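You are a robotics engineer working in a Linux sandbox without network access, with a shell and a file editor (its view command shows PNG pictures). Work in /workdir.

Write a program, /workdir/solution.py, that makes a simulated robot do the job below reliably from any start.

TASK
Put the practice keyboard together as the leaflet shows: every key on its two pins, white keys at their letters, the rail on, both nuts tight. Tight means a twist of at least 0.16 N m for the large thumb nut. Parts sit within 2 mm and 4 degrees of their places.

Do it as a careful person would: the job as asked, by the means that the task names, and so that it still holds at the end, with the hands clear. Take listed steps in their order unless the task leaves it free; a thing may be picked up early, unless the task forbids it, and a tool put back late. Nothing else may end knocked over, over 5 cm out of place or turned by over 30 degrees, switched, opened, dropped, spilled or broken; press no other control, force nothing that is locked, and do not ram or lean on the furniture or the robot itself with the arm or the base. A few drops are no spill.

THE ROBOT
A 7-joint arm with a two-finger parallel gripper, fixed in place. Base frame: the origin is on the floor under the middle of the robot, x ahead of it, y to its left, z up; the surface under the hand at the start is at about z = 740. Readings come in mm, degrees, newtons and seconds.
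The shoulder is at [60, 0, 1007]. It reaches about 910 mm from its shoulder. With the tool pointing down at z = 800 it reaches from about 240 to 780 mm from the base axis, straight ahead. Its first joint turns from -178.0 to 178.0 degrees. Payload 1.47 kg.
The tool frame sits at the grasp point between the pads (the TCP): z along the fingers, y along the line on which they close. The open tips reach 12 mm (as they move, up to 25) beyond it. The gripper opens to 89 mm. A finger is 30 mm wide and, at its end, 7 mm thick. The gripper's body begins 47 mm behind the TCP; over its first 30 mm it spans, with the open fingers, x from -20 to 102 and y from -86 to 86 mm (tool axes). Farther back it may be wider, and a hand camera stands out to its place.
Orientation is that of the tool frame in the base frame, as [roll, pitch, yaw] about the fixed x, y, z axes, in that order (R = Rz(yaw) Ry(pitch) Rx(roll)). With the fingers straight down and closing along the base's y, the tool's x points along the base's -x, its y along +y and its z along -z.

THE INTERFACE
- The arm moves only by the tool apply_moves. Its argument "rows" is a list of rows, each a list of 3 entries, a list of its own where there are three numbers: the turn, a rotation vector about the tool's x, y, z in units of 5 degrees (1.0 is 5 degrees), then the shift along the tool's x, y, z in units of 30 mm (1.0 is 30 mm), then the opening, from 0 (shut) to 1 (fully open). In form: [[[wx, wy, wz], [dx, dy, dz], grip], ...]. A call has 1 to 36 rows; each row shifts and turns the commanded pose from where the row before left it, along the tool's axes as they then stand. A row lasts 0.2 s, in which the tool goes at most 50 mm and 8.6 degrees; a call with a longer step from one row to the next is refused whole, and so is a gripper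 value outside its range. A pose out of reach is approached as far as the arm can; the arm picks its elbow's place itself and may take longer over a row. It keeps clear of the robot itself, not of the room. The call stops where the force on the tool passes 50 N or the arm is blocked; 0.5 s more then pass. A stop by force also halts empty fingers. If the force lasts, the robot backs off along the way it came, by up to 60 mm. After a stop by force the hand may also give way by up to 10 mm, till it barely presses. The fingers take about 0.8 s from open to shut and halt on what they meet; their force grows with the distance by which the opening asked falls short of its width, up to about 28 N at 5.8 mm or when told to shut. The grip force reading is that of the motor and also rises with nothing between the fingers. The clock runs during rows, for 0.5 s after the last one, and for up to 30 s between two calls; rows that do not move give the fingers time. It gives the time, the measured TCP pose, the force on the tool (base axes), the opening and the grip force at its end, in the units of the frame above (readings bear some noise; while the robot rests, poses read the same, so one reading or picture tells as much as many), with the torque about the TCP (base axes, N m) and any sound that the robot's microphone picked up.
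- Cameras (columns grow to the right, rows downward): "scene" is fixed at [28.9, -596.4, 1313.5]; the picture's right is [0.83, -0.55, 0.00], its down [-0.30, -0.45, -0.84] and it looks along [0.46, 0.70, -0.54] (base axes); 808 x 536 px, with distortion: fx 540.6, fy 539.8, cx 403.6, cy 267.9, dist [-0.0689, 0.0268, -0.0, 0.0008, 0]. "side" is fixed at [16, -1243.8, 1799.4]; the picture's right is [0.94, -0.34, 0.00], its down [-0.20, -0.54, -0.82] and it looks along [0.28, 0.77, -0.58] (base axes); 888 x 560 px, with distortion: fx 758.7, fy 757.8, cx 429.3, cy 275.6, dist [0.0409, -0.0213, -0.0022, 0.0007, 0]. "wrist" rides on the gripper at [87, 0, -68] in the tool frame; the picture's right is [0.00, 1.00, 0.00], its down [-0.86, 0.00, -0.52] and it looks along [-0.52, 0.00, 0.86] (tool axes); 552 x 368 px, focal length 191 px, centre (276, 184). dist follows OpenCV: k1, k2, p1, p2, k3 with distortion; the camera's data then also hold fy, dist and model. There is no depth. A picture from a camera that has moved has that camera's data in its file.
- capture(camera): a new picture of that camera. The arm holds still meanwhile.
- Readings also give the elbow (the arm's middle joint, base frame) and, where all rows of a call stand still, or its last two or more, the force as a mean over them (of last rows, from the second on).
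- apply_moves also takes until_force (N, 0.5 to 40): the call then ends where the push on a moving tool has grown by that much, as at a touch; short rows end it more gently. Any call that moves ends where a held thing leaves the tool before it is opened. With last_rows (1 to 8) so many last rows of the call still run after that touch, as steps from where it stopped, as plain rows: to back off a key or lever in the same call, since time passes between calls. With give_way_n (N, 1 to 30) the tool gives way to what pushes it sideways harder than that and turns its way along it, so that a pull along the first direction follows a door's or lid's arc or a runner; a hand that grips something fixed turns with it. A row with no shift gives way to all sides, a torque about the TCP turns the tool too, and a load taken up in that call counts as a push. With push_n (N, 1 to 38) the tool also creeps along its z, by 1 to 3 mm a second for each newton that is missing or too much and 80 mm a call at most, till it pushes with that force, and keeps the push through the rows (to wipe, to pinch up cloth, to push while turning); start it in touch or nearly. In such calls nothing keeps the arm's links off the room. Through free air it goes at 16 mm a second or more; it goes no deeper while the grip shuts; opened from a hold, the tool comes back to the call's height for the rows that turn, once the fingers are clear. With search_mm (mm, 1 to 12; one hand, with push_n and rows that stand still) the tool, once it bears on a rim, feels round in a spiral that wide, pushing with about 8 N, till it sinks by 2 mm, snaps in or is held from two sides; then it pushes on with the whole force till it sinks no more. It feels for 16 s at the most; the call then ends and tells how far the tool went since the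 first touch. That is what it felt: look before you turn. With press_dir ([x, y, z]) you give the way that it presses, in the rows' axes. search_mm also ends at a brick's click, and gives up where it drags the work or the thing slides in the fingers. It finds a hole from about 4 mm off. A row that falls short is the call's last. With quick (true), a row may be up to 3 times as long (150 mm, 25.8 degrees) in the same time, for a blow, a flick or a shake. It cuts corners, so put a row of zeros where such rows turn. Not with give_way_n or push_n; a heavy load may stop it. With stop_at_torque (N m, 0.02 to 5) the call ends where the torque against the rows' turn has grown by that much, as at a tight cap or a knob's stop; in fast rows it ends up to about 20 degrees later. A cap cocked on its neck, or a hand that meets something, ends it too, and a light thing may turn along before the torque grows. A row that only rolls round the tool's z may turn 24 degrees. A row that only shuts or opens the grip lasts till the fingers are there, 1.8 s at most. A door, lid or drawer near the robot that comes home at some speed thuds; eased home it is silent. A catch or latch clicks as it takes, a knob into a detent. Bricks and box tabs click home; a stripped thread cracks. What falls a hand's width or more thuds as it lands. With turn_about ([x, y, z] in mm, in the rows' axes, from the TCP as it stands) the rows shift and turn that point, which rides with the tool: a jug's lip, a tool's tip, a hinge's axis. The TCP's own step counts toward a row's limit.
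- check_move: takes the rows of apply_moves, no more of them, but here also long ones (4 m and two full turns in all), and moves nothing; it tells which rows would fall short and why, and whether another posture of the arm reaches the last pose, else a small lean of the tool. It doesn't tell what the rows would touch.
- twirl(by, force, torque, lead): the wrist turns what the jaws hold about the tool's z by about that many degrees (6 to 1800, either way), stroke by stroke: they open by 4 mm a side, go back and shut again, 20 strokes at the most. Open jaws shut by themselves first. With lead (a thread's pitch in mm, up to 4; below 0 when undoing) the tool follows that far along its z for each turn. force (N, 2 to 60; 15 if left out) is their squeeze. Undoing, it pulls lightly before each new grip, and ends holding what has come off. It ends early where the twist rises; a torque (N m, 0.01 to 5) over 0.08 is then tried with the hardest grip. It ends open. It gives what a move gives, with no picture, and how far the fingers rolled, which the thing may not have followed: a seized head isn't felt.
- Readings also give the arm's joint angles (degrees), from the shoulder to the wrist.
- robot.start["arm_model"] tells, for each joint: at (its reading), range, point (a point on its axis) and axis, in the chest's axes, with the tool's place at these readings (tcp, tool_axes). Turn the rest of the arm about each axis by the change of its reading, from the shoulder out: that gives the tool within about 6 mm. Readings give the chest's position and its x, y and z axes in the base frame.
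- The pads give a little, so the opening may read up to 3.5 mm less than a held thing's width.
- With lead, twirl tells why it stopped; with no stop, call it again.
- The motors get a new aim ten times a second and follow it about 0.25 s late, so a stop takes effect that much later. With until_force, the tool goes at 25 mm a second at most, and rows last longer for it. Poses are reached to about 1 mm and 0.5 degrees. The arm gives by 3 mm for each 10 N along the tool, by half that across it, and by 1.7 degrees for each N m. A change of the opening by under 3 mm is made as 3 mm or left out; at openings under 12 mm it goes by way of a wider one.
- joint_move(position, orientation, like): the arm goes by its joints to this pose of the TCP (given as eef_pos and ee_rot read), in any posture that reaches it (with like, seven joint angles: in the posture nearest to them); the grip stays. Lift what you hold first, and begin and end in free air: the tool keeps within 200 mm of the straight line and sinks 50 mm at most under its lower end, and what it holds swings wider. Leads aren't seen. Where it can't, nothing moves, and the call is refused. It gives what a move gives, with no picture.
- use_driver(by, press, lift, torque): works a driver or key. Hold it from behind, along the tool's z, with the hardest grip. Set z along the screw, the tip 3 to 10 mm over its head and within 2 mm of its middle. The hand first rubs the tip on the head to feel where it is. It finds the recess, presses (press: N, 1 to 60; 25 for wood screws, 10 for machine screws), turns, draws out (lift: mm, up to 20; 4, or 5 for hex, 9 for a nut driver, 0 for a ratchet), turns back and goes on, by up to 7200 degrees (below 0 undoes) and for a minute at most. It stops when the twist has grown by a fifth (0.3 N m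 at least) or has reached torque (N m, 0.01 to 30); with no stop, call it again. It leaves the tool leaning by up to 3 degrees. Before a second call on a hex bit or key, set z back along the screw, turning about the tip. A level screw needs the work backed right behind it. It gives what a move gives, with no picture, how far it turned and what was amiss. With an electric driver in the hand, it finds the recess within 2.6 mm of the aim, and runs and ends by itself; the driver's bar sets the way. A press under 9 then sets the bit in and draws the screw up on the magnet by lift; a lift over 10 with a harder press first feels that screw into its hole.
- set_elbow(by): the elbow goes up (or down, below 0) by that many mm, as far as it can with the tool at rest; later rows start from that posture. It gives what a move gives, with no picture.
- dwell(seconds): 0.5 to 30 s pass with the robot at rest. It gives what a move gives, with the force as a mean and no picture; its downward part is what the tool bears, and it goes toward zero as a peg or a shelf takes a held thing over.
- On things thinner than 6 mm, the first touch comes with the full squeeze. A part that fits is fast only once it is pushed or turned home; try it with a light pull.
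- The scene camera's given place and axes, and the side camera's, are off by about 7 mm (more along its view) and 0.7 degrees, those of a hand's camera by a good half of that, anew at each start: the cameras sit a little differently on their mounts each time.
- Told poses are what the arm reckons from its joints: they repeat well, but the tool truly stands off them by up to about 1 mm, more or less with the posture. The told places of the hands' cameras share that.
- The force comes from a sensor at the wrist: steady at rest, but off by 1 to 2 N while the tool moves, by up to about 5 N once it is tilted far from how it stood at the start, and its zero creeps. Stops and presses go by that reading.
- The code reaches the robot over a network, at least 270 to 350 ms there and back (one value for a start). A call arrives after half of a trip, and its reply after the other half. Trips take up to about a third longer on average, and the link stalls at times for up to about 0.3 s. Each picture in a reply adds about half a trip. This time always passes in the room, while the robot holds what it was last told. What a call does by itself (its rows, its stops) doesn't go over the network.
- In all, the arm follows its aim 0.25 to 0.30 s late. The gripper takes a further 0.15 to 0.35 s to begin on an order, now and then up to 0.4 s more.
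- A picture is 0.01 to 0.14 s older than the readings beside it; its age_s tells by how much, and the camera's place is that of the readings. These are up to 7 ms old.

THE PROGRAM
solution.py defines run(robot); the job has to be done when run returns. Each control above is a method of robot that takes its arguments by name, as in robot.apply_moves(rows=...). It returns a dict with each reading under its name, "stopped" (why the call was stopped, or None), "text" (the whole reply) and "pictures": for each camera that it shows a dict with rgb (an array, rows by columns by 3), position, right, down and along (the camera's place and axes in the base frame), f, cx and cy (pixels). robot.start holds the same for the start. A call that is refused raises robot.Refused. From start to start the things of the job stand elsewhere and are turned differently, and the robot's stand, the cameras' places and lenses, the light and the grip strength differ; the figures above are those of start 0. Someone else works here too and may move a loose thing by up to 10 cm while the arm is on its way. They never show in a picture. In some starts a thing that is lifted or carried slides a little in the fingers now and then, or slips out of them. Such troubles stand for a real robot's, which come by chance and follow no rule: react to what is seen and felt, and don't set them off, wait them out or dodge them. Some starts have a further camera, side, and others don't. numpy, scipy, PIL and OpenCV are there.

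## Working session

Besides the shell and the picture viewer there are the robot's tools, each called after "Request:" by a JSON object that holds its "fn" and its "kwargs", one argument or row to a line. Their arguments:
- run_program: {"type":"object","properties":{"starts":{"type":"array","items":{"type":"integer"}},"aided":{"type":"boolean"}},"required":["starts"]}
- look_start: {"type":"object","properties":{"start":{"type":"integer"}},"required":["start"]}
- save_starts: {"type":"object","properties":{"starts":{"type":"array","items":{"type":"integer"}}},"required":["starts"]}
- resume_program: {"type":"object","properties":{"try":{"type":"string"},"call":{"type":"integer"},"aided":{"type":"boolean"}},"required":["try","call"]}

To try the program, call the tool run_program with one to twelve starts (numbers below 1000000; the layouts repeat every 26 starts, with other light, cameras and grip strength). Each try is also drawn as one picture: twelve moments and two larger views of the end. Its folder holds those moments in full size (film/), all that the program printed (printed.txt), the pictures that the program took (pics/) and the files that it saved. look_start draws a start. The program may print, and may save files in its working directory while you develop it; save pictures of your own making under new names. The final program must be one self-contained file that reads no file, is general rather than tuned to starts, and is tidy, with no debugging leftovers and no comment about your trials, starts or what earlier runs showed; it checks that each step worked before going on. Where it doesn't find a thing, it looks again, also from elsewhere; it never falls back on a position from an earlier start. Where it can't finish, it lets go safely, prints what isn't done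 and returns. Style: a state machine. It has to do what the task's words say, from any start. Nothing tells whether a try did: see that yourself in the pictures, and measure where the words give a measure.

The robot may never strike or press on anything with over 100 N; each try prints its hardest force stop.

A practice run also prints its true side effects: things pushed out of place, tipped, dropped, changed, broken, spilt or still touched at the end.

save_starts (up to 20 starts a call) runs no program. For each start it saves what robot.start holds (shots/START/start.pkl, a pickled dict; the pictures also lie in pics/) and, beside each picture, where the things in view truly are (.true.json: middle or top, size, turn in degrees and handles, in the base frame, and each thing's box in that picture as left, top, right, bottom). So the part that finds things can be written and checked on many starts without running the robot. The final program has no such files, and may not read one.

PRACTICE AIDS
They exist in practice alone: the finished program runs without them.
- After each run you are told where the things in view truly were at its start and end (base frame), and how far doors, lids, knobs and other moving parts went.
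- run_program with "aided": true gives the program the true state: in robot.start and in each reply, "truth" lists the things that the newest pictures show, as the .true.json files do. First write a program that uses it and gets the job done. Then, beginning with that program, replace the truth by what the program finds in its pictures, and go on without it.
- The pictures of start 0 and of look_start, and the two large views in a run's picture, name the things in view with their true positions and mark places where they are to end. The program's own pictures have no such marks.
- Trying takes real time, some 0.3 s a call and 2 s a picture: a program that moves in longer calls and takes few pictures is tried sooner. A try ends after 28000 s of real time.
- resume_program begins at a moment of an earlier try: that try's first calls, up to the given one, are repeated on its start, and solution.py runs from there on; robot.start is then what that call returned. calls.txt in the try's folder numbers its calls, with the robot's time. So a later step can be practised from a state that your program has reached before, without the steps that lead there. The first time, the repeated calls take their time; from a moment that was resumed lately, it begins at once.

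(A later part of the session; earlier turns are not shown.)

Request:
{"fn": "run_program", "kwargs": {
  "starts": [312,316,318,319,320,321,322,325,326,327,328,330]
}}

```text
start 312: the program ran to its end; ended at 860 s after 305 calls; force stops 0; side effects: none; picture: runs/047_start312/film.png
truly, at the start (base frame, mm): key frame middle [527.0, 119.0, 779.0], turned -98.0 degrees; white c key middle [479.0, -132.0, 753.0], turned -88.0 degrees; black key middle [521.0, 317.0, 755.0], turned -88.0 degrees; white d key middle [452.0, 573.0, 753.0], turned -72.0 degrees; black key middle [461.0, -299.0, 755.0], turned -94.0 degrees; white e key middle [475.0, 436.0, 753.0], turned -90.0 degrees; white f key middle [556.0, -238.0, 753.0], turned -86.0 degrees; black key middle [468.0, -36.0, 755.0], turned -89.0 degrees; white g key middle [495.0, 277.0, 753.0], turned -89.0 degrees; black key middle [494.0, -183.0, 755.0], turned -89.0 degrees; white a key middle [451.0, -77.0, 753.0], turned -92.0 degrees; black key middle [485.0, 472.0, 755.0], turned -92.0 degrees; white b key middle [460.0, 369.0, 753.0], turned -89.0 degrees; key stop rail middle [706.0, 456.0, 747.0], turned -130.0 degrees; large thumb nut middle [632.0, -45.0, 746.0], turned 37.0 degrees; large thumb nut middle [662.0, -171.0, 746.0], turned -28.0 degrees
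truly, at the end (base frame, mm): key frame middle [527.0, 118.0, 779.0], turned -98.0 degrees; white c key middle [540.0, 188.0, 781.0], turned -98.0 degrees; black key middle [560.0, 147.0, 783.0], turned -99.0 degrees; white d key middle [536.0, 165.0, 781.0], turned -98.0 degrees; black key middle [546.0, 53.0, 783.0], turned -99.0 degrees; white e key middle [533.0, 141.0, 781.0], turned -98.0 degrees; white f key middle [530.0, 118.0, 781.0], turned -98.0 degrees; black key middle [564.0, 175.0, 783.0], turned -99.0 degrees; white g key middle [527.0, 95.0, 781.0], turned -98.0 degrees; black key middle [554.0, 106.0, 783.0], turned -98.0 degrees; white a key middle [523.0, 72.0, 781.0], turned -98.0 degrees; black key middle [550.0, 80.0, 783.0], turned -98.0 degrees; white b key middle [519.0, 48.0, 781.0], turned -98.0 degrees; key stop rail middle [516.0, 119.0, 798.0], turned -98.0 degrees; large thumb nut middle [530.0, 215.0, 811.0], turned -32.0 degrees; large thumb nut middle [502.0, 25.0, 811.0], turned -36.0 degrees

start 316: the program ran to its end; ended at 1064 s after 376 calls; force stops 0; side effects: none; picture: runs/047_start316/film.png
truly, at the start (base frame, mm): key frame middle [323.0, 414.0, 779.0], turned -49.0 degrees; white c key middle [467.0, 181.0, 753.0], turned -46.0 degrees; black key middle [129.0, 529.0, 755.0], turned -43.0 degrees; white d key middle [-12.0, 702.0, 753.0], turned -35.0 degrees; black key middle [678.0, 97.0, 755.0], turned -50.0 degrees; white e key middle [77.0, 616.0, 753.0], turned -42.0 degrees; white f key middle [585.0, 148.0, 753.0], turned -39.0 degrees; black key middle [449.0, 320.0, 755.0], turned -42.0 degrees; white g key middle [175.0, 506.0, 753.0], turned -47.0 degrees; black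 key middle [551.0, 186.0, 755.0], turned -47.0 degrees; white a key middle [419.0, 219.0, 753.0], turned -42.0 degrees; black key middle [26.0, 629.0, 755.0], turned -47.0 degrees; white b key middle [87.0, 555.0, 753.0], turned -44.0 degrees; key stop rail middle [220.0, 702.0, 747.0], turned -45.0 degrees; large thumb nut middle [577.0, 388.0, 746.0], turned 123.0 degrees; large thumb nut middle [651.0, 354.0, 746.0], turned -140.0 degrees
truly, at the end (base frame, mm): key frame middle [323.0, 414.0, 779.0], turned -49.0 degrees; white c key middle [279.0, 469.0, 781.0], turned -49.0 degrees; black key middle [323.0, 457.0, 783.0], turned -49.0 degrees; white d key middle [294.0, 451.0, 781.0], turned -49.0 degrees; black key middle [385.0, 386.0, 783.0], turned -49.0 degrees; white e key middle [310.0, 434.0, 781.0], turned -49.0 degrees; white f key middle [325.0, 416.0, 781.0], turned -49.0 degrees; black key middle [304.0, 479.0, 783.0], turned -49.0 degrees; white g key middle [340.0, 398.0, 781.0], turned -49.0 degrees; black key middle [350.0, 426.0, 783.0], turned -49.0 degrees; white a key middle [356.0, 380.0, 781.0], turned -49.0 degrees; black key middle [367.0, 406.0, 783.0], turned -49.0 degrees; white b key middle [371.0, 362.0, 781.0], turned -49.0 degrees; key stop rail middle [315.0, 407.0, 798.0], turned -49.0 degrees; large thumb nut middle [252.0, 480.0, 811.0], turned 100.0 degrees; large thumb nut middle [377.0, 334.0, 811.0], turned -142.0 degrees

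start 318: the program ran to its end; ended at 870 s after 315 calls; force stops 0; side effects: none; picture: runs/047_start318/film.png
truly, at the start (base frame, mm): key frame middle [370.0, 301.0, 779.0], turned -45.0 degrees; white c key middle [525.0, 133.0, 753.0], turned -43.0 degrees; black key middle [207.0, 459.0, 755.0], turned -50.0 degrees; white d key middle [40.0, 630.0, 753.0], turned -58.0 degrees; black key middle [670.0, -27.0, 755.0], turned -26.0 degrees; white e key middle [113.0, 523.0, 753.0], turned -48.0 degrees; white f key middle [599.0, 45.0, 753.0], turned -39.0 degrees; black key middle [484.0, 223.0, 755.0], turned -45.0 degrees; white g key middle [260.0, 414.0, 753.0], turned -54.0 degrees; black key middle [574.0, 124.0, 755.0], turned -47.0 degrees; white a key middle [504.0, 194.0, 753.0], turned -45.0 degrees; black key middle [107.0, 587.0, 755.0], turned -44.0 degrees; white b key middle [181.0, 511.0, 753.0], turned -42.0 degrees; key stop rail middle [415.0, 579.0, 747.0], turned -41.0 degrees; large thumb nut middle [647.0, 294.0, 746.0], turned 139.0 degrees; large thumb nut middle [704.0, 344.0, 746.0], turned 134.0 degrees
truly, at the end (base frame, mm): key frame middle [370.0, 301.0, 779.0], turned -45.0 degrees; white c key middle [322.0, 352.0, 781.0], turned -45.0 degrees; black key middle [366.0, 344.0, 783.0], turned -45.0 degrees; white d key middle [339.0, 336.0, 781.0], turned -45.0 degrees; black key middle [434.0, 277.0, 783.0], turned -45.0 degrees; white e key middle [355.0, 320.0, 781.0], turned -45.0 degrees; white f key middle [372.0, 303.0, 781.0], turned -45.0 degrees; black key middle [347.0, 364.0, 783.0], turned -45.0 degrees; white g key middle [388.0, 286.0, 781.0], turned -45.0 degrees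; black key middle [396.0, 315.0, 783.0], turned -45.0 degrees; white a key middle [405.0, 269.0, 781.0], turned -45.0 degrees; black key middle [415.0, 296.0, 783.0], turned -45.0 degrees; white b key middle [422.0, 253.0, 781.0], turned -45.0 degrees; key stop rail middle [362.0, 294.0, 798.0], turned -45.0 degrees; large thumb nut middle [294.0, 361.0, 811.0], turned 135.0 degrees; large thumb nut middle [430.0, 225.0, 811.0], turned -172.0 degrees

start 319: the program ran to its end; ended at 858 s after 305 calls; force stops 0; side effects: none; picture: runs/047_start319/film.png
truly, at the start (base frame, mm): key frame middle [284.0, 397.0, 779.0], turned -42.0 degrees; white c key middle [506.0, 233.0, 753.0], turned -51.0 degrees; black key middle [76.0, 497.0, 755.0], turned -44.0 degrees; white d key middle [-8.0, 759.0, 753.0], turned -74.0 degrees; black key middle [686.0, 153.0, 755.0], turned -45.0 degrees; white e key middle [55.0, 600.0, 753.0], turned -41.0 degrees; white f key middle [521.0, 114.0, 753.0], turned -40.0 degrees; black key middle [403.0, 303.0, 755.0], turned -38.0 degrees; white g key middle [151.0, 505.0, 753.0], turned -41.0 degrees; black key middle [524.0, 184.0, 755.0], turned -45.0 degrees; white a key middle [460.0, 277.0, 753.0], turned -45.0 degrees; black key middle [47.0, 660.0, 755.0], turned -45.0 degrees; white b key middle [95.0, 573.0, 753.0], turned -46.0 degrees; key stop rail middle [319.0, 661.0, 747.0], turned -35.0 degrees; large thumb nut middle [523.0, 471.0, 746.0], turned -43.0 degrees; large thumb nut middle [617.0, 420.0, 746.0], turned 13.0 degrees
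truly, at the end (base frame, mm): key frame middle [284.0, 397.0, 779.0], turned -42.0 degrees; white c key middle [234.0, 446.0, 781.0], turned -42.0 degrees; black key middle [279.0, 440.0, 783.0], turned -42.0 degrees; white d key middle [251.0, 430.0, 781.0], turned -42.0 degrees; black key middle [349.0, 376.0, 783.0], turned -42.0 degrees; white e key middle [269.0, 415.0, 781.0], turned -42.0 degrees; white f key middle [286.0, 399.0, 781.0], turned -42.0 degrees; black key middle [258.0, 459.0, 783.0], turned -42.0 degrees; white g key middle [304.0, 383.0, 781.0], turned -42.0 degrees; black key middle [310.0, 412.0, 783.0], turned -42.0 degrees; white a key middle [321.0, 367.0, 781.0], turned -42.0 degrees; black key middle [330.0, 394.0, 783.0], turned -42.0 degrees; white b key middle [339.0, 352.0, 781.0], turned -42.0 degrees; key stop rail middle [277.0, 389.0, 798.0], turned -42.0 degrees; large thumb nut middle [206.0, 453.0, 811.0], turned -32.0 degrees; large thumb nut middle [349.0, 325.0, 811.0], turned -44.0 degrees

start 320: the program ran to its end; ended at 344 s after 156 calls; force stops 0; side effects: none; picture: runs/047_start320/film.png
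truly, at the start (base frame, mm): key frame middle [386.0, 336.0, 779.0], turned -50.0 degrees; white c key middle [530.0, 132.0, 753.0], turned -48.0 degrees; black key middle [197.0, 427.0, 755.0], turned -46.0 degrees; white d key middle [30.0, 710.0, 753.0], turned -65.0 degrees; black key middle [671.0, 0.0, 755.0], turned -27.0 degrees; white e key middle [122.0, 542.0, 753.0], turned -46.0 degrees; white f key middle [610.0, 58.0, 753.0], turned -50.0 degrees; black key middle [466.0, 199.0, 755.0], turned -43.0 degrees; white g key middle [258.0, 427.0, 753.0], turned -43.0 degrees; black key middle [561.0, 99.0, 755.0], turned -43.0 degrees; white a key middle [502.0, 169.0, 753.0], turned -45.0 degrees; black key middle [37.0, 556.0, 755.0], turned -56.0 degrees; white b key middle [172.0, 501.0, 753.0], turned -37.0 degrees; key stop rail middle [334.0, 631.0, 747.0], turned -38.0 degrees; large thumb nut middle [709.0, 222.0, 746.0], turned 91.0 degrees; large thumb nut middle [696.0, 274.0, 746.0], turned -136.0 degrees
truly, at the end (base frame, mm): key frame middle [386.0, 336.0, 779.0], turned -50.0 degrees; white c key middle [531.0, 130.0, 753.0], turned -48.0 degrees; black key middle [386.0, 379.0, 783.0], turned -50.0 degrees; white d key middle [30.0, 710.0, 753.0], turned -65.0 degrees; black key middle [430.0, 327.0, 783.0], turned -50.0 degrees; white e key middle [122.0, 542.0, 753.0], turned -46.0 degrees; white f key middle [610.0, 58.0, 753.0], turned -50.0 degrees; black key middle [368.0, 401.0, 783.0], turned -50.0 degrees; white g key middle [258.0, 427.0, 753.0], turned -43.0 degrees; black key middle [514.0, 153.0, 756.0], turned -46.0 degrees; white a key middle [501.0, 170.0, 753.0], turned -46.0 degrees; black key middle [413.0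, 348.0, 783.0], turned -50.0 degrees; white b key middle [172.0, 501.0, 753.0], turned -37.0 degrees; key stop rail middle [334.0, 631.0, 747.0], turned -38.0 degrees; large thumb nut middle [709.0, 222.0, 746.0], turned 91.0 degrees; large thumb nut middle [696.0, 274.0, 746.0], turned -136.0 degrees
Not done: black key
Not done: C key
Not done: D key
Not done: E key
Not done: F key
Not done: G key
Not done: A key
Not done: B key
Not done: rail
Not done: nut
Not done: nut

start 321: the program ran to its end; ended at 882 s after 317 calls; force stops 0; side effects: none; picture: runs/047_start321/film.png
truly, at the start (base frame, mm): key frame middle [409.0, 379.0, 779.0], turned -49.0 degrees; white c key middle [612.0, 194.0, 753.0], turned -49.0 degrees; black key middle [231.0, 458.0, 755.0], turned -45.0 degrees; white d key middle [156.0, 694.0, 753.0], turned -44.0 degrees; black key middle [724.0, 32.0, 755.0], turned -68.0 degrees; white e key middle [172.0, 566.0, 753.0], turned -45.0 degrees; white f key middle [688.0, 147.0, 753.0], turned -48.0 degrees; black key middle [544.0, 309.0, 755.0], turned -48.0 degrees; white g key middle [281.0, 458.0, 753.0], turned -45.0 degrees; black key middle [621.0, 139.0, 755.0], turned -46.0 degrees; white a key middle [522.0, 175.0, 753.0], turned -47.0 degrees; black key middle [146.0, 628.0, 755.0], turned -47.0 degrees; white b key middle [234.0, 534.0, 753.0], turned -45.0 degrees; key stop rail middle [337.0, 675.0, 747.0], turned -46.0 degrees; large thumb nut middle [733.0, 384.0, 746.0], turned 102.0 degrees; large thumb nut middle [672.0, 337.0, 746.0], turned 41.0 degrees
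truly, at the end (base frame, mm): key frame middle [409.0, 379.0, 779.0], turned -49.0 degrees; white c key middle [364.0, 434.0, 781.0], turned -49.0 degrees; black key middle [408.0, 423.0, 783.0], turned -49.0 degrees; white d key middle [380.0, 416.0, 781.0], turned -49.0 degrees; black key middle [470.0, 351.0, 783.0], turned -49.0 degrees; white e key middle [395.0, 399.0, 781.0], turned -49.0 degrees; white f key middle [411.0, 381.0, 781.0], turned -49.0 degrees; black key middle [389.0, 444.0, 783.0], turned -49.0 degrees; white g key middle [426.0, 363.0, 781.0], turned -49.0 degrees; black key middle [435.0, 391.0, 783.0], turned -49.0 degrees; white a key middle [441.0, 345.0, 781.0], turned -49.0 degrees; black key middle [453.0, 371.0, 783.0], turned -49.0 degrees; white b key middle [457.0, 328.0, 781.0], turned -49.0 degrees; key stop rail middle [400.0, 372.0, 798.0], turned -49.0 degrees; large thumb nut middle [463.0, 300.0, 811.0], turned 141.0 degrees; large thumb nut middle [337.0, 444.0, 811.0], turned 31.0 degrees

start 322: the program ran to its end; ended at 906 s after 317 calls; force stops 0; side effects: none; picture: runs/047_start322/film.png
truly, at the start (base frame, mm): key frame middle [504.0, 110.0, 779.0], turned -90.0 degrees; white c key middle [491.0, -130.0, 753.0], turned -90.0 degrees; black key middle [501.0, 315.0, 755.0], turned -90.0 degrees; white d key middle [479.0, 541.0, 753.0], turned -92.0 degrees; black key middle [431.0, -330.0, 755.0], turned -85.0 degrees; white e key middle [477.0, 433.0, 753.0], turned -92.0 degrees; white f key middle [464.0, -258.0, 753.0], turned -92.0 degrees; black key middle [478.0, -31.0, 755.0], turned -88.0 degrees; white g key middle [467.0, 272.0, 753.0], turned -86.0 degrees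; black key middle [439.0, -190.0, 755.0], turned -76.0 degrees; white a key middle [476.0, -79.0, 753.0], turned -88.0 degrees; black key middle [447.0, 486.0, 755.0], turned -91.0 degrees; white b key middle [476.0, 364.0, 753.0], turned -92.0 degrees; key stop rail middle [678.0, 386.0, 747.0], turned -92.0 degrees; large thumb nut middle [698.0, 0.0, 746.0], turned -121.0 degrees; large thumb nut middle [802.0, -38.0, 746.0], turned -95.0 degrees
truly, at the end (base frame, mm): key frame middle [504.0, 110.0, 779.0], turned -90.0 degrees; white c key middle [506.0, 181.0, 781.0], turned -90.0 degrees; black key middle [532.0, 143.0, 783.0], turned -90.0 degrees; white d key middle [506.0, 157.0, 781.0], turned -90.0 degrees; black key middle [532.0, 48.0, 783.0], turned -90.0 degrees; white e key middle [507.0, 134.0, 781.0], turned -90.0 degrees; white f key middle [506.0, 110.0, 781.0], turned -90.0 degrees; black key middle [532.0, 171.0, 783.0], turned -90.0 degrees; white g key middle [506.0, 87.0, 781.0], turned -90.0 degrees; black key middle [532.0, 102.0, 783.0], turned -90.0 degrees; white a key middle [507.0, 64.0, 781.0], turned -90.0 degrees; black key middle [532.0, 75.0, 783.0], turned -90.0 degrees; white b key middle [506.0, 40.0, 781.0], turned -90.0 degrees; key stop rail middle [493.0, 111.0, 798.0], turned -90.0 degrees; large thumb nut middle [493.0, 206.0, 811.0], turned -155.0 degrees; large thumb nut middle [493.0, 14.0, 811.0], turned -94.0 degrees

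start 325: the program ran to its end; ended at 868 s after 292 calls; force stops 0; side effects: none; picture: runs/047_start325/film.png
truly, at the start (base frame, mm): key frame middle [467.0, 67.0, 779.0], turned -96.0 degrees; white c key middle [440.0, -182.0, 753.0], turned -87.0 degrees; black key middle [467.0, 284.0, 755.0], turned -92.0 degrees; white d key middle [394.0, 524.0, 753.0], turned -84.0 degrees; black key middle [416.0, -370.0, 755.0], turned -85.0 degrees; white e key middle [417.0, 378.0, 753.0], turned -90.0 degrees; white f key middle [501.0, -304.0, 753.0], turned -91.0 degrees; black key middle [442.0, -86.0, 755.0], turned -89.0 degrees; white g key middle [404.0, 243.0, 753.0], turned -90.0 degrees; black key middle [481.0, -231.0, 755.0], turned -84.0 degrees; white a key middle [429.0, -121.0, 753.0], turned -90.0 degrees; black key middle [396.0, 417.0, 755.0], turned -91.0 degrees; white b key middle [395.0, 338.0, 753.0], turned -90.0 degrees; key stop rail middle [627.0, 326.0, 747.0], turned -94.0 degrees; large thumb nut middle [625.0, -89.0, 746.0], turned -35.0 degrees; large thumb nut middle [614.0, -172.0, 746.0], turned -81.0 degrees
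truly, at the end (base frame, mm): key frame middle [467.0, 67.0, 779.0], turned -96.0 degrees; white c key middle [477.0, 137.0, 781.0], turned -96.0 degrees; black key middle [498.0, 97.0, 783.0], turned -96.0 degrees; white d key middle [475.0, 114.0, 781.0], turned -96.0 degrees; black key middle [488.0, 2.0, 783.0], turned -96.0 degrees; white e key middle [472.0, 90.0, 781.0], turned -96.0 degrees; white f key middle [470.0, 67.0, 781.0], turned -96.0 degrees; black key middle [501.0, 125.0, 783.0], turned -96.0 degrees; white g key middle [467.0, 43.0, 781.0], turned -96.0 degrees; black key middle [494.0, 56.0, 783.0], turned -96.0 degrees; white a key middle [465.0, 20.0, 781.0], turned -96.0 degrees; black key middle [491.0, 29.0, 783.0], turned -96.0 degrees; white b key middle [462.0, -3.0, 781.0], turned -96.0 degrees; key stop rail middle [456.0, 69.0, 798.0], turned -96.0 degrees; large thumb nut middle [466.0, 164.0, 811.0], turned -88.0 degrees; large thumb nut middle [446.0, -27.0, 811.0], turned -86.0 degrees

start 326: the program ran to its end; ended at 831 s after 290 calls; force stops 0; side effects: none; picture: runs/047_start326/film.png
truly, at the start (base frame, mm): key frame middle [457.0, -80.0, 779.0], turned -86.0 degrees; white c key middle [420.0, -353.0, 753.0], turned -92.0 degrees; black key middle [427.0, 129.0, 755.0], turned -90.0 degrees; white d key middle [508.0, 341.0, 753.0], turned -86.0 degrees; black key middle [422.0, -590.0, 755.0], turned -116.0 degrees; white e key middle [431.0, 234.0, 753.0], turned -86.0 degrees; white f key middle [469.0, -457.0, 753.0], turned -81.0 degrees; black key middle [509.0, -246.0, 755.0], turned -99.0 degrees; white g key middle [440.0, 88.0, 753.0], turned -93.0 degrees; black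 key middle [515.0, -398.0, 755.0], turned -89.0 degrees; white a key middle [428.0, -308.0, 753.0], turned -90.0 degrees; black key middle [416.0, 286.0, 755.0], turned -93.0 degrees; white b key middle [425.0, 184.0, 753.0], turned -90.0 degrees; key stop rail middle [650.0, 161.0, 747.0], turned -88.0 degrees; large thumb nut middle [692.0, -278.0, 746.0], turned -42.0 degrees; large thumb nut middle [608.0, -326.0, 746.0], turned -67.0 degrees
truly, at the end (base frame, mm): key frame middle [457.0, -80.0, 779.0], turned -86.0 degrees; white c key middle [455.0, -9.0, 781.0], turned -86.0 degrees; black key middle [483.0, -46.0, 783.0], turned -87.0 degrees; white d key middle [457.0, -33.0, 781.0], turned -87.0 degrees; black key middle [489.0, -141.0, 783.0], turned -87.0 degrees; white e key middle [459.0, -57.0, 781.0], turned -87.0 degrees; white f key middle [460.0, -80.0, 781.0], turned -87.0 degrees; black key middle [482.0, -17.0, 783.0], turned -87.0 degrees; white g key middle [461.0, -103.0, 781.0], turned -86.0 degrees; black key middle [486.0, -87.0, 783.0], turned -87.0 degrees; white a key middle [463.0, -127.0, 781.0], turned -87.0 degrees; black key middle [487.0, -113.0, 783.0], turned -86.0 degrees; white b key middle [464.0, -150.0, 781.0], turned -87.0 degrees; key stop rail middle [446.0, -81.0, 798.0], turned -86.0 degrees; large thumb nut middle [452.0, -176.0, 811.0], turned -32.0 degrees; large thumb nut middle [440.0, 15.0, 811.0], turned -45.0 degrees

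start 327: the program ran to its end; ended at 967 s after 344 calls; force stops 0; side effects: none; picture: runs/047_start327/film.png
truly, at the start (base frame, mm): key frame middle [406.0, 304.0, 779.0], turned -45.0 degrees; white c key middle [574.0, 106.0, 753.0], turned -43.0 degrees; black key middle [267.0, 462.0, 755.0], turned -42.0 degrees; white d key middle [131.0, 690.0, 753.0], turned -58.0 degrees; black key middle [832.0, 111.0, 755.0], turned -41.0 degrees; white e key middle [171.0, 514.0, 753.0], turned -48.0 degrees; white f key middle [652.0, 21.0, 753.0], turned -44.0 degrees; black key middle [541.0, 221.0, 755.0], turned -45.0 degrees; white g key middle [276.0, 408.0, 753.0], turned -45.0 degrees; black key middle [661.0, 101.0, 755.0], turned -47.0 degrees; white a key middle [515.0, 129.0, 753.0], turned -47.0 degrees; black key middle [125.0, 536.0, 755.0], turned -46.0 degrees; white b key middle [194.0, 459.0, 753.0], turned -42.0 degrees; key stop rail middle [344.0, 607.0, 747.0], turned -45.0 degrees; large thumb nut middle [659.0, 329.0, 746.0], turned -126.0 degrees; large thumb nut middle [722.0, 275.0, 746.0], turned 47.0 degrees
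truly, at the end (base frame, mm): key frame middle [406.0, 304.0, 779.0], turned -45.0 degrees; white c key middle [358.0, 355.0, 781.0], turned -45.0 degrees; black key middle [403.0, 347.0, 783.0], turned -45.0 degrees; white d key middle [375.0, 339.0, 781.0], turned -45.0 degrees; black key middle [470.0, 280.0, 783.0], turned -45.0 degrees; white e key middle [392.0, 323.0, 781.0], turned -45.0 degrees; white f key middle [408.0, 306.0, 781.0], turned -45.0 degrees; black key middle [382.0, 367.0, 783.0], turned -45.0 degrees; white g key middle [425.0, 289.0, 781.0], turned -45.0 degrees; black key middle [432.0, 318.0, 783.0], turned -44.0 degrees; white a key middle [442.0, 273.0, 781.0], turned -45.0 degrees; black key middle [451.0, 299.0, 783.0], turned -45.0 degrees; white b key middle [458.0, 256.0, 781.0], turned -45.0 degrees; key stop rail middle [398.0, 296.0, 798.0], turned -45.0 degrees; large thumb nut middle [330.0, 364.0, 811.0], turned -124.0 degrees; large thumb nut middle [467.0, 229.0, 811.0], turned 107.0 degrees

start 328: the program ran to its end; ended at 865 s after 314 calls; force stops 0; side effects: none; picture: runs/047_start328/film.png
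truly, at the start (base frame, mm): key frame middle [415.0, 9.0, 779.0], turned -90.0 degrees; white c key middle [399.0, -228.0, 753.0], turned -89.0 degrees; black key middle [444.0, 212.0, 755.0], turned -86.0 degrees; white d key middle [495.0, 557.0, 753.0], turned -86.0 degrees; black key middle [409.0, -429.0, 755.0], turned -99.0 degrees; white e key middle [405.0, 345.0, 753.0], turned -84.0 degrees; white f key middle [448.0, -332.0, 753.0], turned -90.0 degrees; black key middle [456.0, -129.0, 755.0], turned -89.0 degrees; white g key middle [473.0, 146.0, 753.0], turned -90.0 degrees; black key middle [414.0, -275.0, 755.0], turned -96.0 degrees; white a key middle [414.0, -179.0, 753.0], turned -89.0 degrees; black key middle [486.0, 483.0, 755.0], turned -94.0 degrees; white b key middle [402.0, 265.0, 753.0], turned -89.0 degrees; key stop rail middle [605.0, 330.0, 747.0], turned 102.0 degrees; large thumb nut middle [625.0, -168.0, 746.0], turned -28.0 degrees; large thumb nut middle [634.0, -255.0, 746.0], turned -106.0 degrees
truly, at the end (base frame, mm): key frame middle [415.0, 9.0, 779.0], turned -90.0 degrees; white c key middle [417.0, 80.0, 781.0], turned -90.0 degrees; black key middle [443.0, 42.0, 783.0], turned -90.0 degrees; white d key middle [417.0, 56.0, 781.0], turned -90.0 degrees; black key middle [443.0, -26.0, 783.0], turned -90.0 degrees; white e key middle [417.0, 32.0, 781.0], turned -90.0 degrees; white f key middle [417.0, 9.0, 781.0], turned -90.0 degrees; black key middle [443.0, 71.0, 783.0], turned -90.0 degrees; white g key middle [417.0, -14.0, 781.0], turned -90.0 degrees; black key middle [443.0, 1.0, 783.0], turned -90.0 degrees; white a key middle [417.0, -38.0, 781.0], turned -90.0 degrees; black key middle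 [443.0, -53.0, 783.0], turned -90.0 degrees; white b key middle [417.0, -61.0, 781.0], turned -90.0 degrees; key stop rail middle [404.0, 9.0, 798.0], turned 90.0 degrees; large thumb nut middle [404.0, 105.0, 811.0], turned -23.0 degrees; large thumb nut middle [404.0, -87.0, 811.0], turned -79.0 degrees

start 330: the program ran to its end; ended at 855 s after 303 calls; force stops 0; side effects: none; picture: runs/047_start330/film.png
truly, at the start (base frame, mm): key frame middle [417.0, -25.0, 779.0], turned -92.0 degrees; white c key middle [481.0, -293.0, 753.0], turned -89.0 degrees; black key middle [443.0, 166.0, 755.0], turned -91.0 degrees; white d key middle [438.0, 394.0, 753.0], turned -80.0 degrees; black key middle [550.0, -452.0, 755.0], turned -92.0 degrees; white e key middle [425.0, 292.0, 753.0], turned -88.0 degrees; white f key middle [411.0, -393.0, 753.0], turned -90.0 degrees; black key middle [524.0, -172.0, 755.0], turned -92.0 degrees; white g key middle [412.0, 124.0, 753.0], turned -93.0 degrees; black key middle [423.0, -334.0, 755.0], turned -88.0 degrees; white a key middle [403.0, -238.0, 753.0], turned -93.0 degrees; black key middle [450.0, 333.0, 755.0], turned -90.0 degrees; white b key middle [407.0, 217.0, 753.0], turned -88.0 degrees; key stop rail middle [662.0, 200.0, 747.0], turned -89.0 degrees; large thumb nut middle [624.0, -218.0, 746.0], turned 143.0 degrees; large thumb nut middle [653.0, -332.0, 746.0], turned 75.0 degrees
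truly, at the end (base frame, mm): key frame middle [417.0, -24.0, 779.0], turned -92.0 degrees; white c key middle [421.0, 46.0, 781.0], turned -92.0 degrees; black key middle [446.0, 7.0, 783.0], turned -92.0 degrees; white d key middle [421.0, 23.0, 781.0], turned -91.0 degrees; black key middle [443.0, -87.0, 783.0], turned -92.0 degrees; white e key middle [420.0, -1.0, 781.0], turned -92.0 degrees; white f key middle [419.0, -24.0, 781.0], turned -92.0 degrees; black key middle [447.0, 36.0, 783.0], turned -92.0 degrees; white g key middle [419.0, -48.0, 781.0], turned -92.0 degrees; black key middle [445.0, -34.0, 783.0], turned -92.0 degrees; white a key middle [418.0, -71.0, 781.0], turned -92.0 degrees; black key middle [444.0, -60.0, 783.0], turned -91.0 degrees; white b key middle [417.0, -95.0, 781.0], turned -92.0 degrees; key stop rail middle [406.0, -24.0, 798.0], turned -92.0 degrees; large thumb nut middle [409.0, 72.0, 811.0], turned 84.0 degrees; large thumb nut middle [403.0, -120.0, 811.0], turned 97.0 degrees
```

```bash
cd /workdir/runs/047_start320; ls . pics | head -80 | tr '\n' ' '; cut -c1-230 calls.txt | sed -n 60,160p
```

```text
.: calls.txt film film.png pics printed.txt solution.py  pics: 000_scene.json 000_scene.png 000_side.json 000_side.png 000_wrist.json 000_wrist.png 002_wrist.json 002_wrist.png 005_wrist.json 005_wrist.png 008_wrist.json 008_wrist.png 011_wrist.json 011_wrist.png 014_wrist.json 014_wrist.png 016_wrist.json 016_wrist.png 022_wrist.json 022_wrist.png 026_wrist.json 026_wrist.png 030_wrist.json 030_wrist.png 034_wrist.json 034_wrist.png 038_wrist.json 038_wrist.png 042_wrist.json 042_wrist.png 047_wrist.json 047_wrist.png 051_wrist.json 051_wrist.png 059_wrist.json 059_wrist.png 064_wrist.json 064_wrist.png 069_wrist.json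 069_wrist.png 073_wrist.json 073_wrist.png 080_wrist.json 080_wrist.png 085_wrist.json 085_wrist.png 090_wrist.json 090_wrist.png 098_wrist.json 098_wrist.png 102_wrist.json 102_wrist.png 106_wrist.json 106_wrist.png 110_wrist.json 110_wrist.png 117_wrist.json 117_wrist.png 122_wrist.json 122_wrist.png 126_wrist.json 126_wrist.png 130_wrist.json 130_wrist.png 137_wrist.json 137_wrist.png 141_wrist.json 141_wrist.png 145_wrist.json 145_wrist.png 148_wrist.json 60 122.1 s apply_moves
61 122.5 s capture
62 124.1 s apply_moves
63 127.8 s apply_moves
64 129.2 s joint_move
65 129.6 s capture
66 131.3 s apply_moves
67 132.4 s joint_move
68 134.7 s apply_moves
69 135.1 s capture
70 137.1 s apply_moves
71 140.2 s apply_moves
72 141.9 s apply_moves
73 143.2 s apply_moves
74 145.7 s apply_moves
75 147.0 s joint_move
76 147.4 s capture
77 154.8 s apply_moves
78 156.7 s joint_move
79 157.1 s capture
80 158.8 s apply_moves
81 159.9 s joint_move
82 162.2 s apply_moves
83 162.5 s capture
84 164.6 s apply_moves
85 170.9 s apply_moves
86 171.2 s capture
87 173.2 s joint_move
88 176.9 s apply_moves
89 178.6 s apply_moves
90 180.5 s apply_moves
91 182.3 s apply_moves
92 182.7 s capture
93 184.2 s apply_moves
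94 188.5 s apply_moves
95 190.1 s joint_move
96 190.5 s capture
97 192.1 s apply_moves
98 193.2 s joint_move
99 195.5 s apply_moves
100 195.8 s capture
101 198.1 s apply_moves
102 204.2 s apply_moves
103 204.5 s capture
104 205.9 s joint_move
105 209.5 s apply_moves
106 211.2 s apply_moves
107 213.1 s apply_moves
108 214.9 s apply_moves
109 215.3 s capture
110 217.4 s apply_moves
111 220.1 s apply_moves
112 221.4 s joint_move
113 221.8 s capture
114 226.7 s apply_moves
115 228.2 s joint_move
116 228.5 s capture
117 233.6 s apply_moves
118 234.8 s joint_move
119 235.2 s capture
120 242.0 s apply_moves
121 244.0 s joint_move
122 244.4 s capture
123 249.5 s apply_moves
124 250.9 s joint_move
125 251.2 s capture
126 257.6 s apply_moves
127 259.4 s joint_move
128 259.8 s capture
129 265.8 s apply_moves
130 267.3 s joint_move
131 267.8 s capture
132 274.8 s apply_moves
133 276.2 s joint_move
134 276.6 s capture
135 284.4 s apply_moves
136 286.6 s joint_move
137 286.9 s capture
138 293.3 s apply_moves
139 294.7 s joint_move
140 295.1 s capture
141 302.8 s apply_moves
142 304.5 s joint_move
143 304.9 s capture
144 311.8 s apply_moves
145 313.1 s joint_move
146 313.5 s capture
147 319.2 s apply_moves
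148 320.6 s joint_move
149 321.0 s capture
150 329.0 s apply_moves
151 330.8 s joint_move
152 331.2 s capture
153 337.1 s apply_moves
154 338.3 s joint_move
155 338.7 s capture
156 343.6 s apply_moves
```

View /workdir/runs/047_start320/film.png

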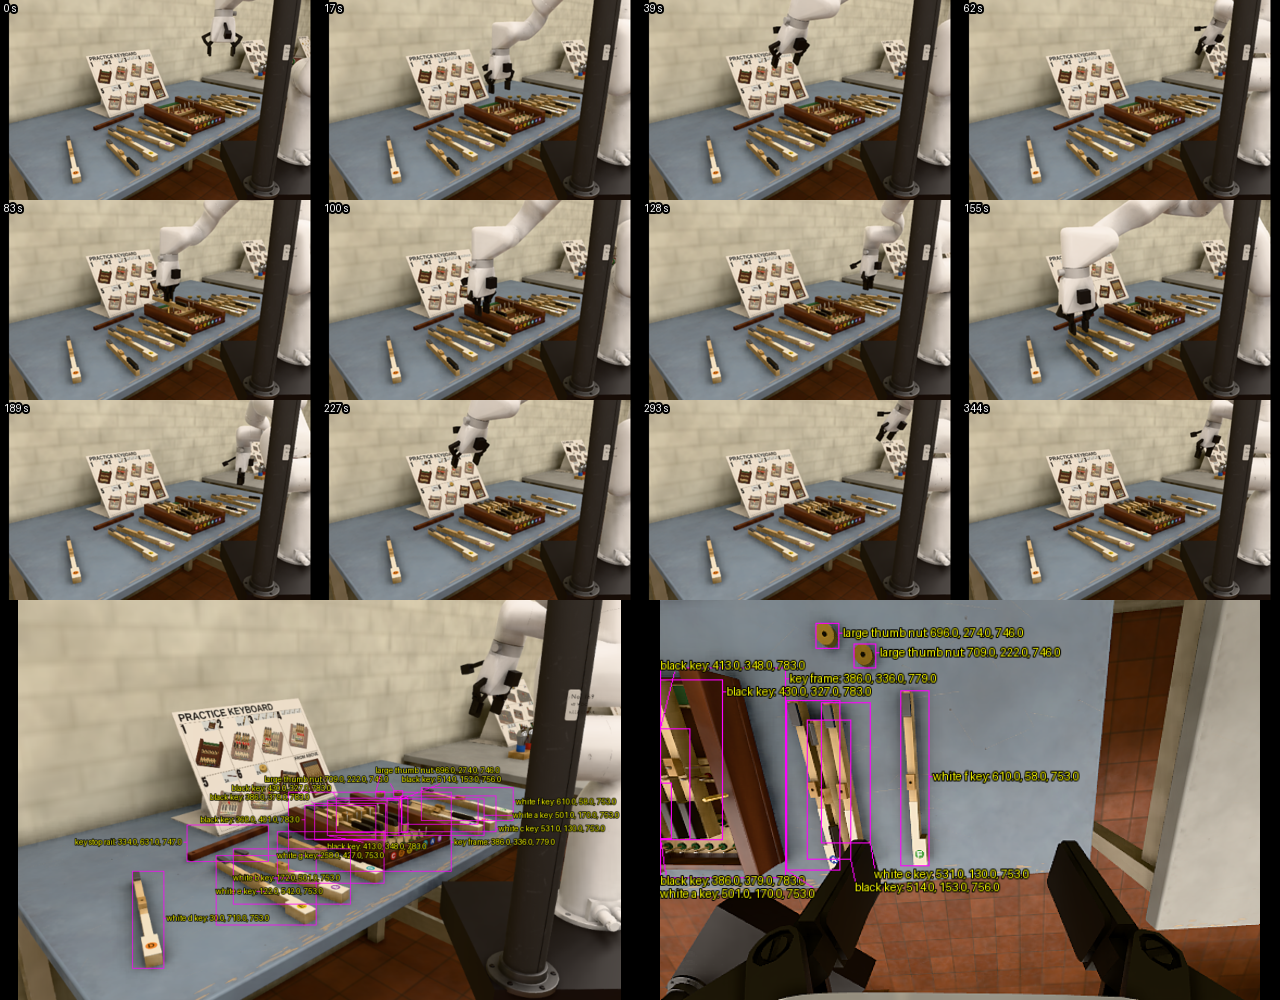

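```bash
cd /workdir/runs/047_start320/pics; ls *wrist.png | tr '\n' ' '; cat 069_wrist.json | head -c 600; python - <<'EOF'
import cv2,numpy as np
ims=[cv2.imread(f'{n:03d}_wrist.png') for n in (34,69,73,80)]
for n,i in zip((34,69,73,80),ims): cv2.putText(i,str(n),(5,20),0,0.7,(0,255,255),2)
cv2.imwrite('/workdir/v/a.png',cv2.resize(np.vstack([np.hstack(ims[:2]),np.hstack(ims[2:])]),None,fx=1.3,fy=1.3,interpolation=cv2.INTER_CUBIC))
EOF
```

```text
000_wrist.png 002_wrist.png 005_wrist.png 008_wrist.png 011_wrist.png 014_wrist.png 016_wrist.png 022_wrist.png 026_wrist.png 030_wrist.png 034_wrist.png 038_wrist.png 042_wrist.png 047_wrist.png 051_wrist.png 059_wrist.png 064_wrist.png 069_wrist.png 073_wrist.png 080_wrist.png 085_wrist.png 090_wrist.png 098_wrist.png 102_wrist.png 106_wrist.png 110_wrist.png 117_wrist.png 122_wrist.png 126_wrist.png 130_wrist.png 137_wrist.png 141_wrist.png 145_wrist.png 148_wrist.png 152_wrist.png 155_wrist.png 159_wrist.png 162_wrist.png 166_wrist.png 169_wrist.png 173_wrist.png 176_wrist.png 180_wrist.png 183_wrist.png 187_wrist.png 190_wrist.png {"position": [261.8, 488.8, 850.4], "right": [0.6932, -0.7207, 0.0011], "down": [-0.6172, -0.5929, 0.5173], "along": [-0.3722, -0.3593, -0.8558], "f": 191.3, "cx": 276.0, "cy": 184.0, "age_s": 0.106}
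```

View /workdir/v/a.png

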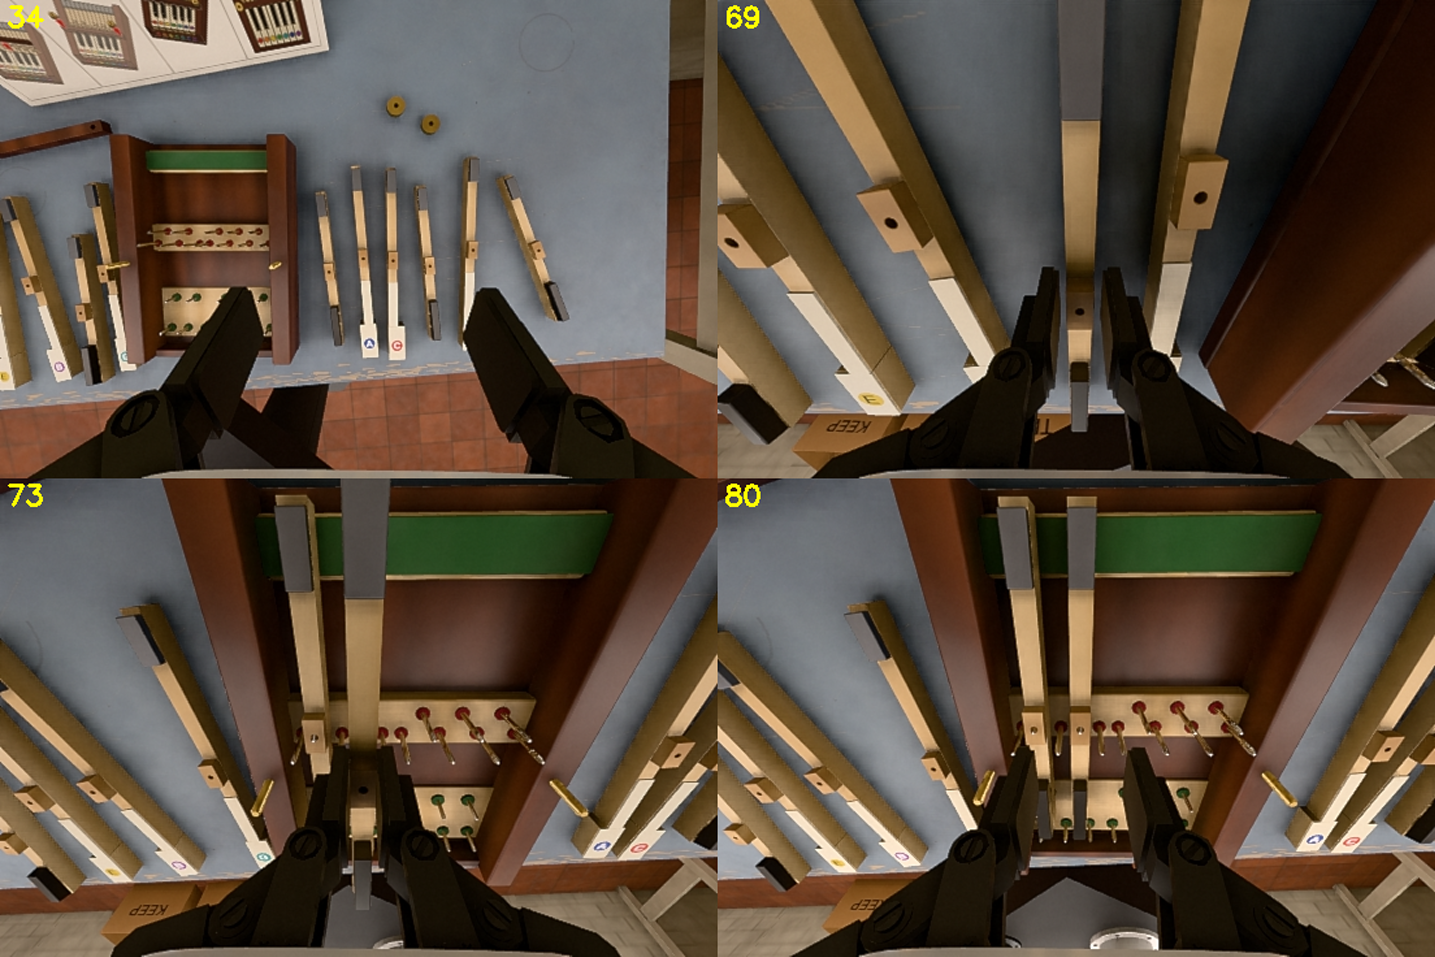

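```bash
cd /workdir/runs/047_start320/pics; python - <<'EOF'
import cv2,numpy as np
N=(85,90,98,141)
ims=[cv2.imread(f'{n:03d}_wrist.png') for n in N]
for n,i in zip(N,ims): cv2.putText(i,str(n),(5,20),0,0.7,(0,255,255),2)
cv2.imwrite('/workdir/v/a.png',cv2.resize(np.vstack([np.hstack(ims[:2]),np.hstack(ims[2:])]),None,fx=1.3,fy=1.3,interpolation=cv2.INTER_CUBIC))
EOF
```

```text
(no output)
```

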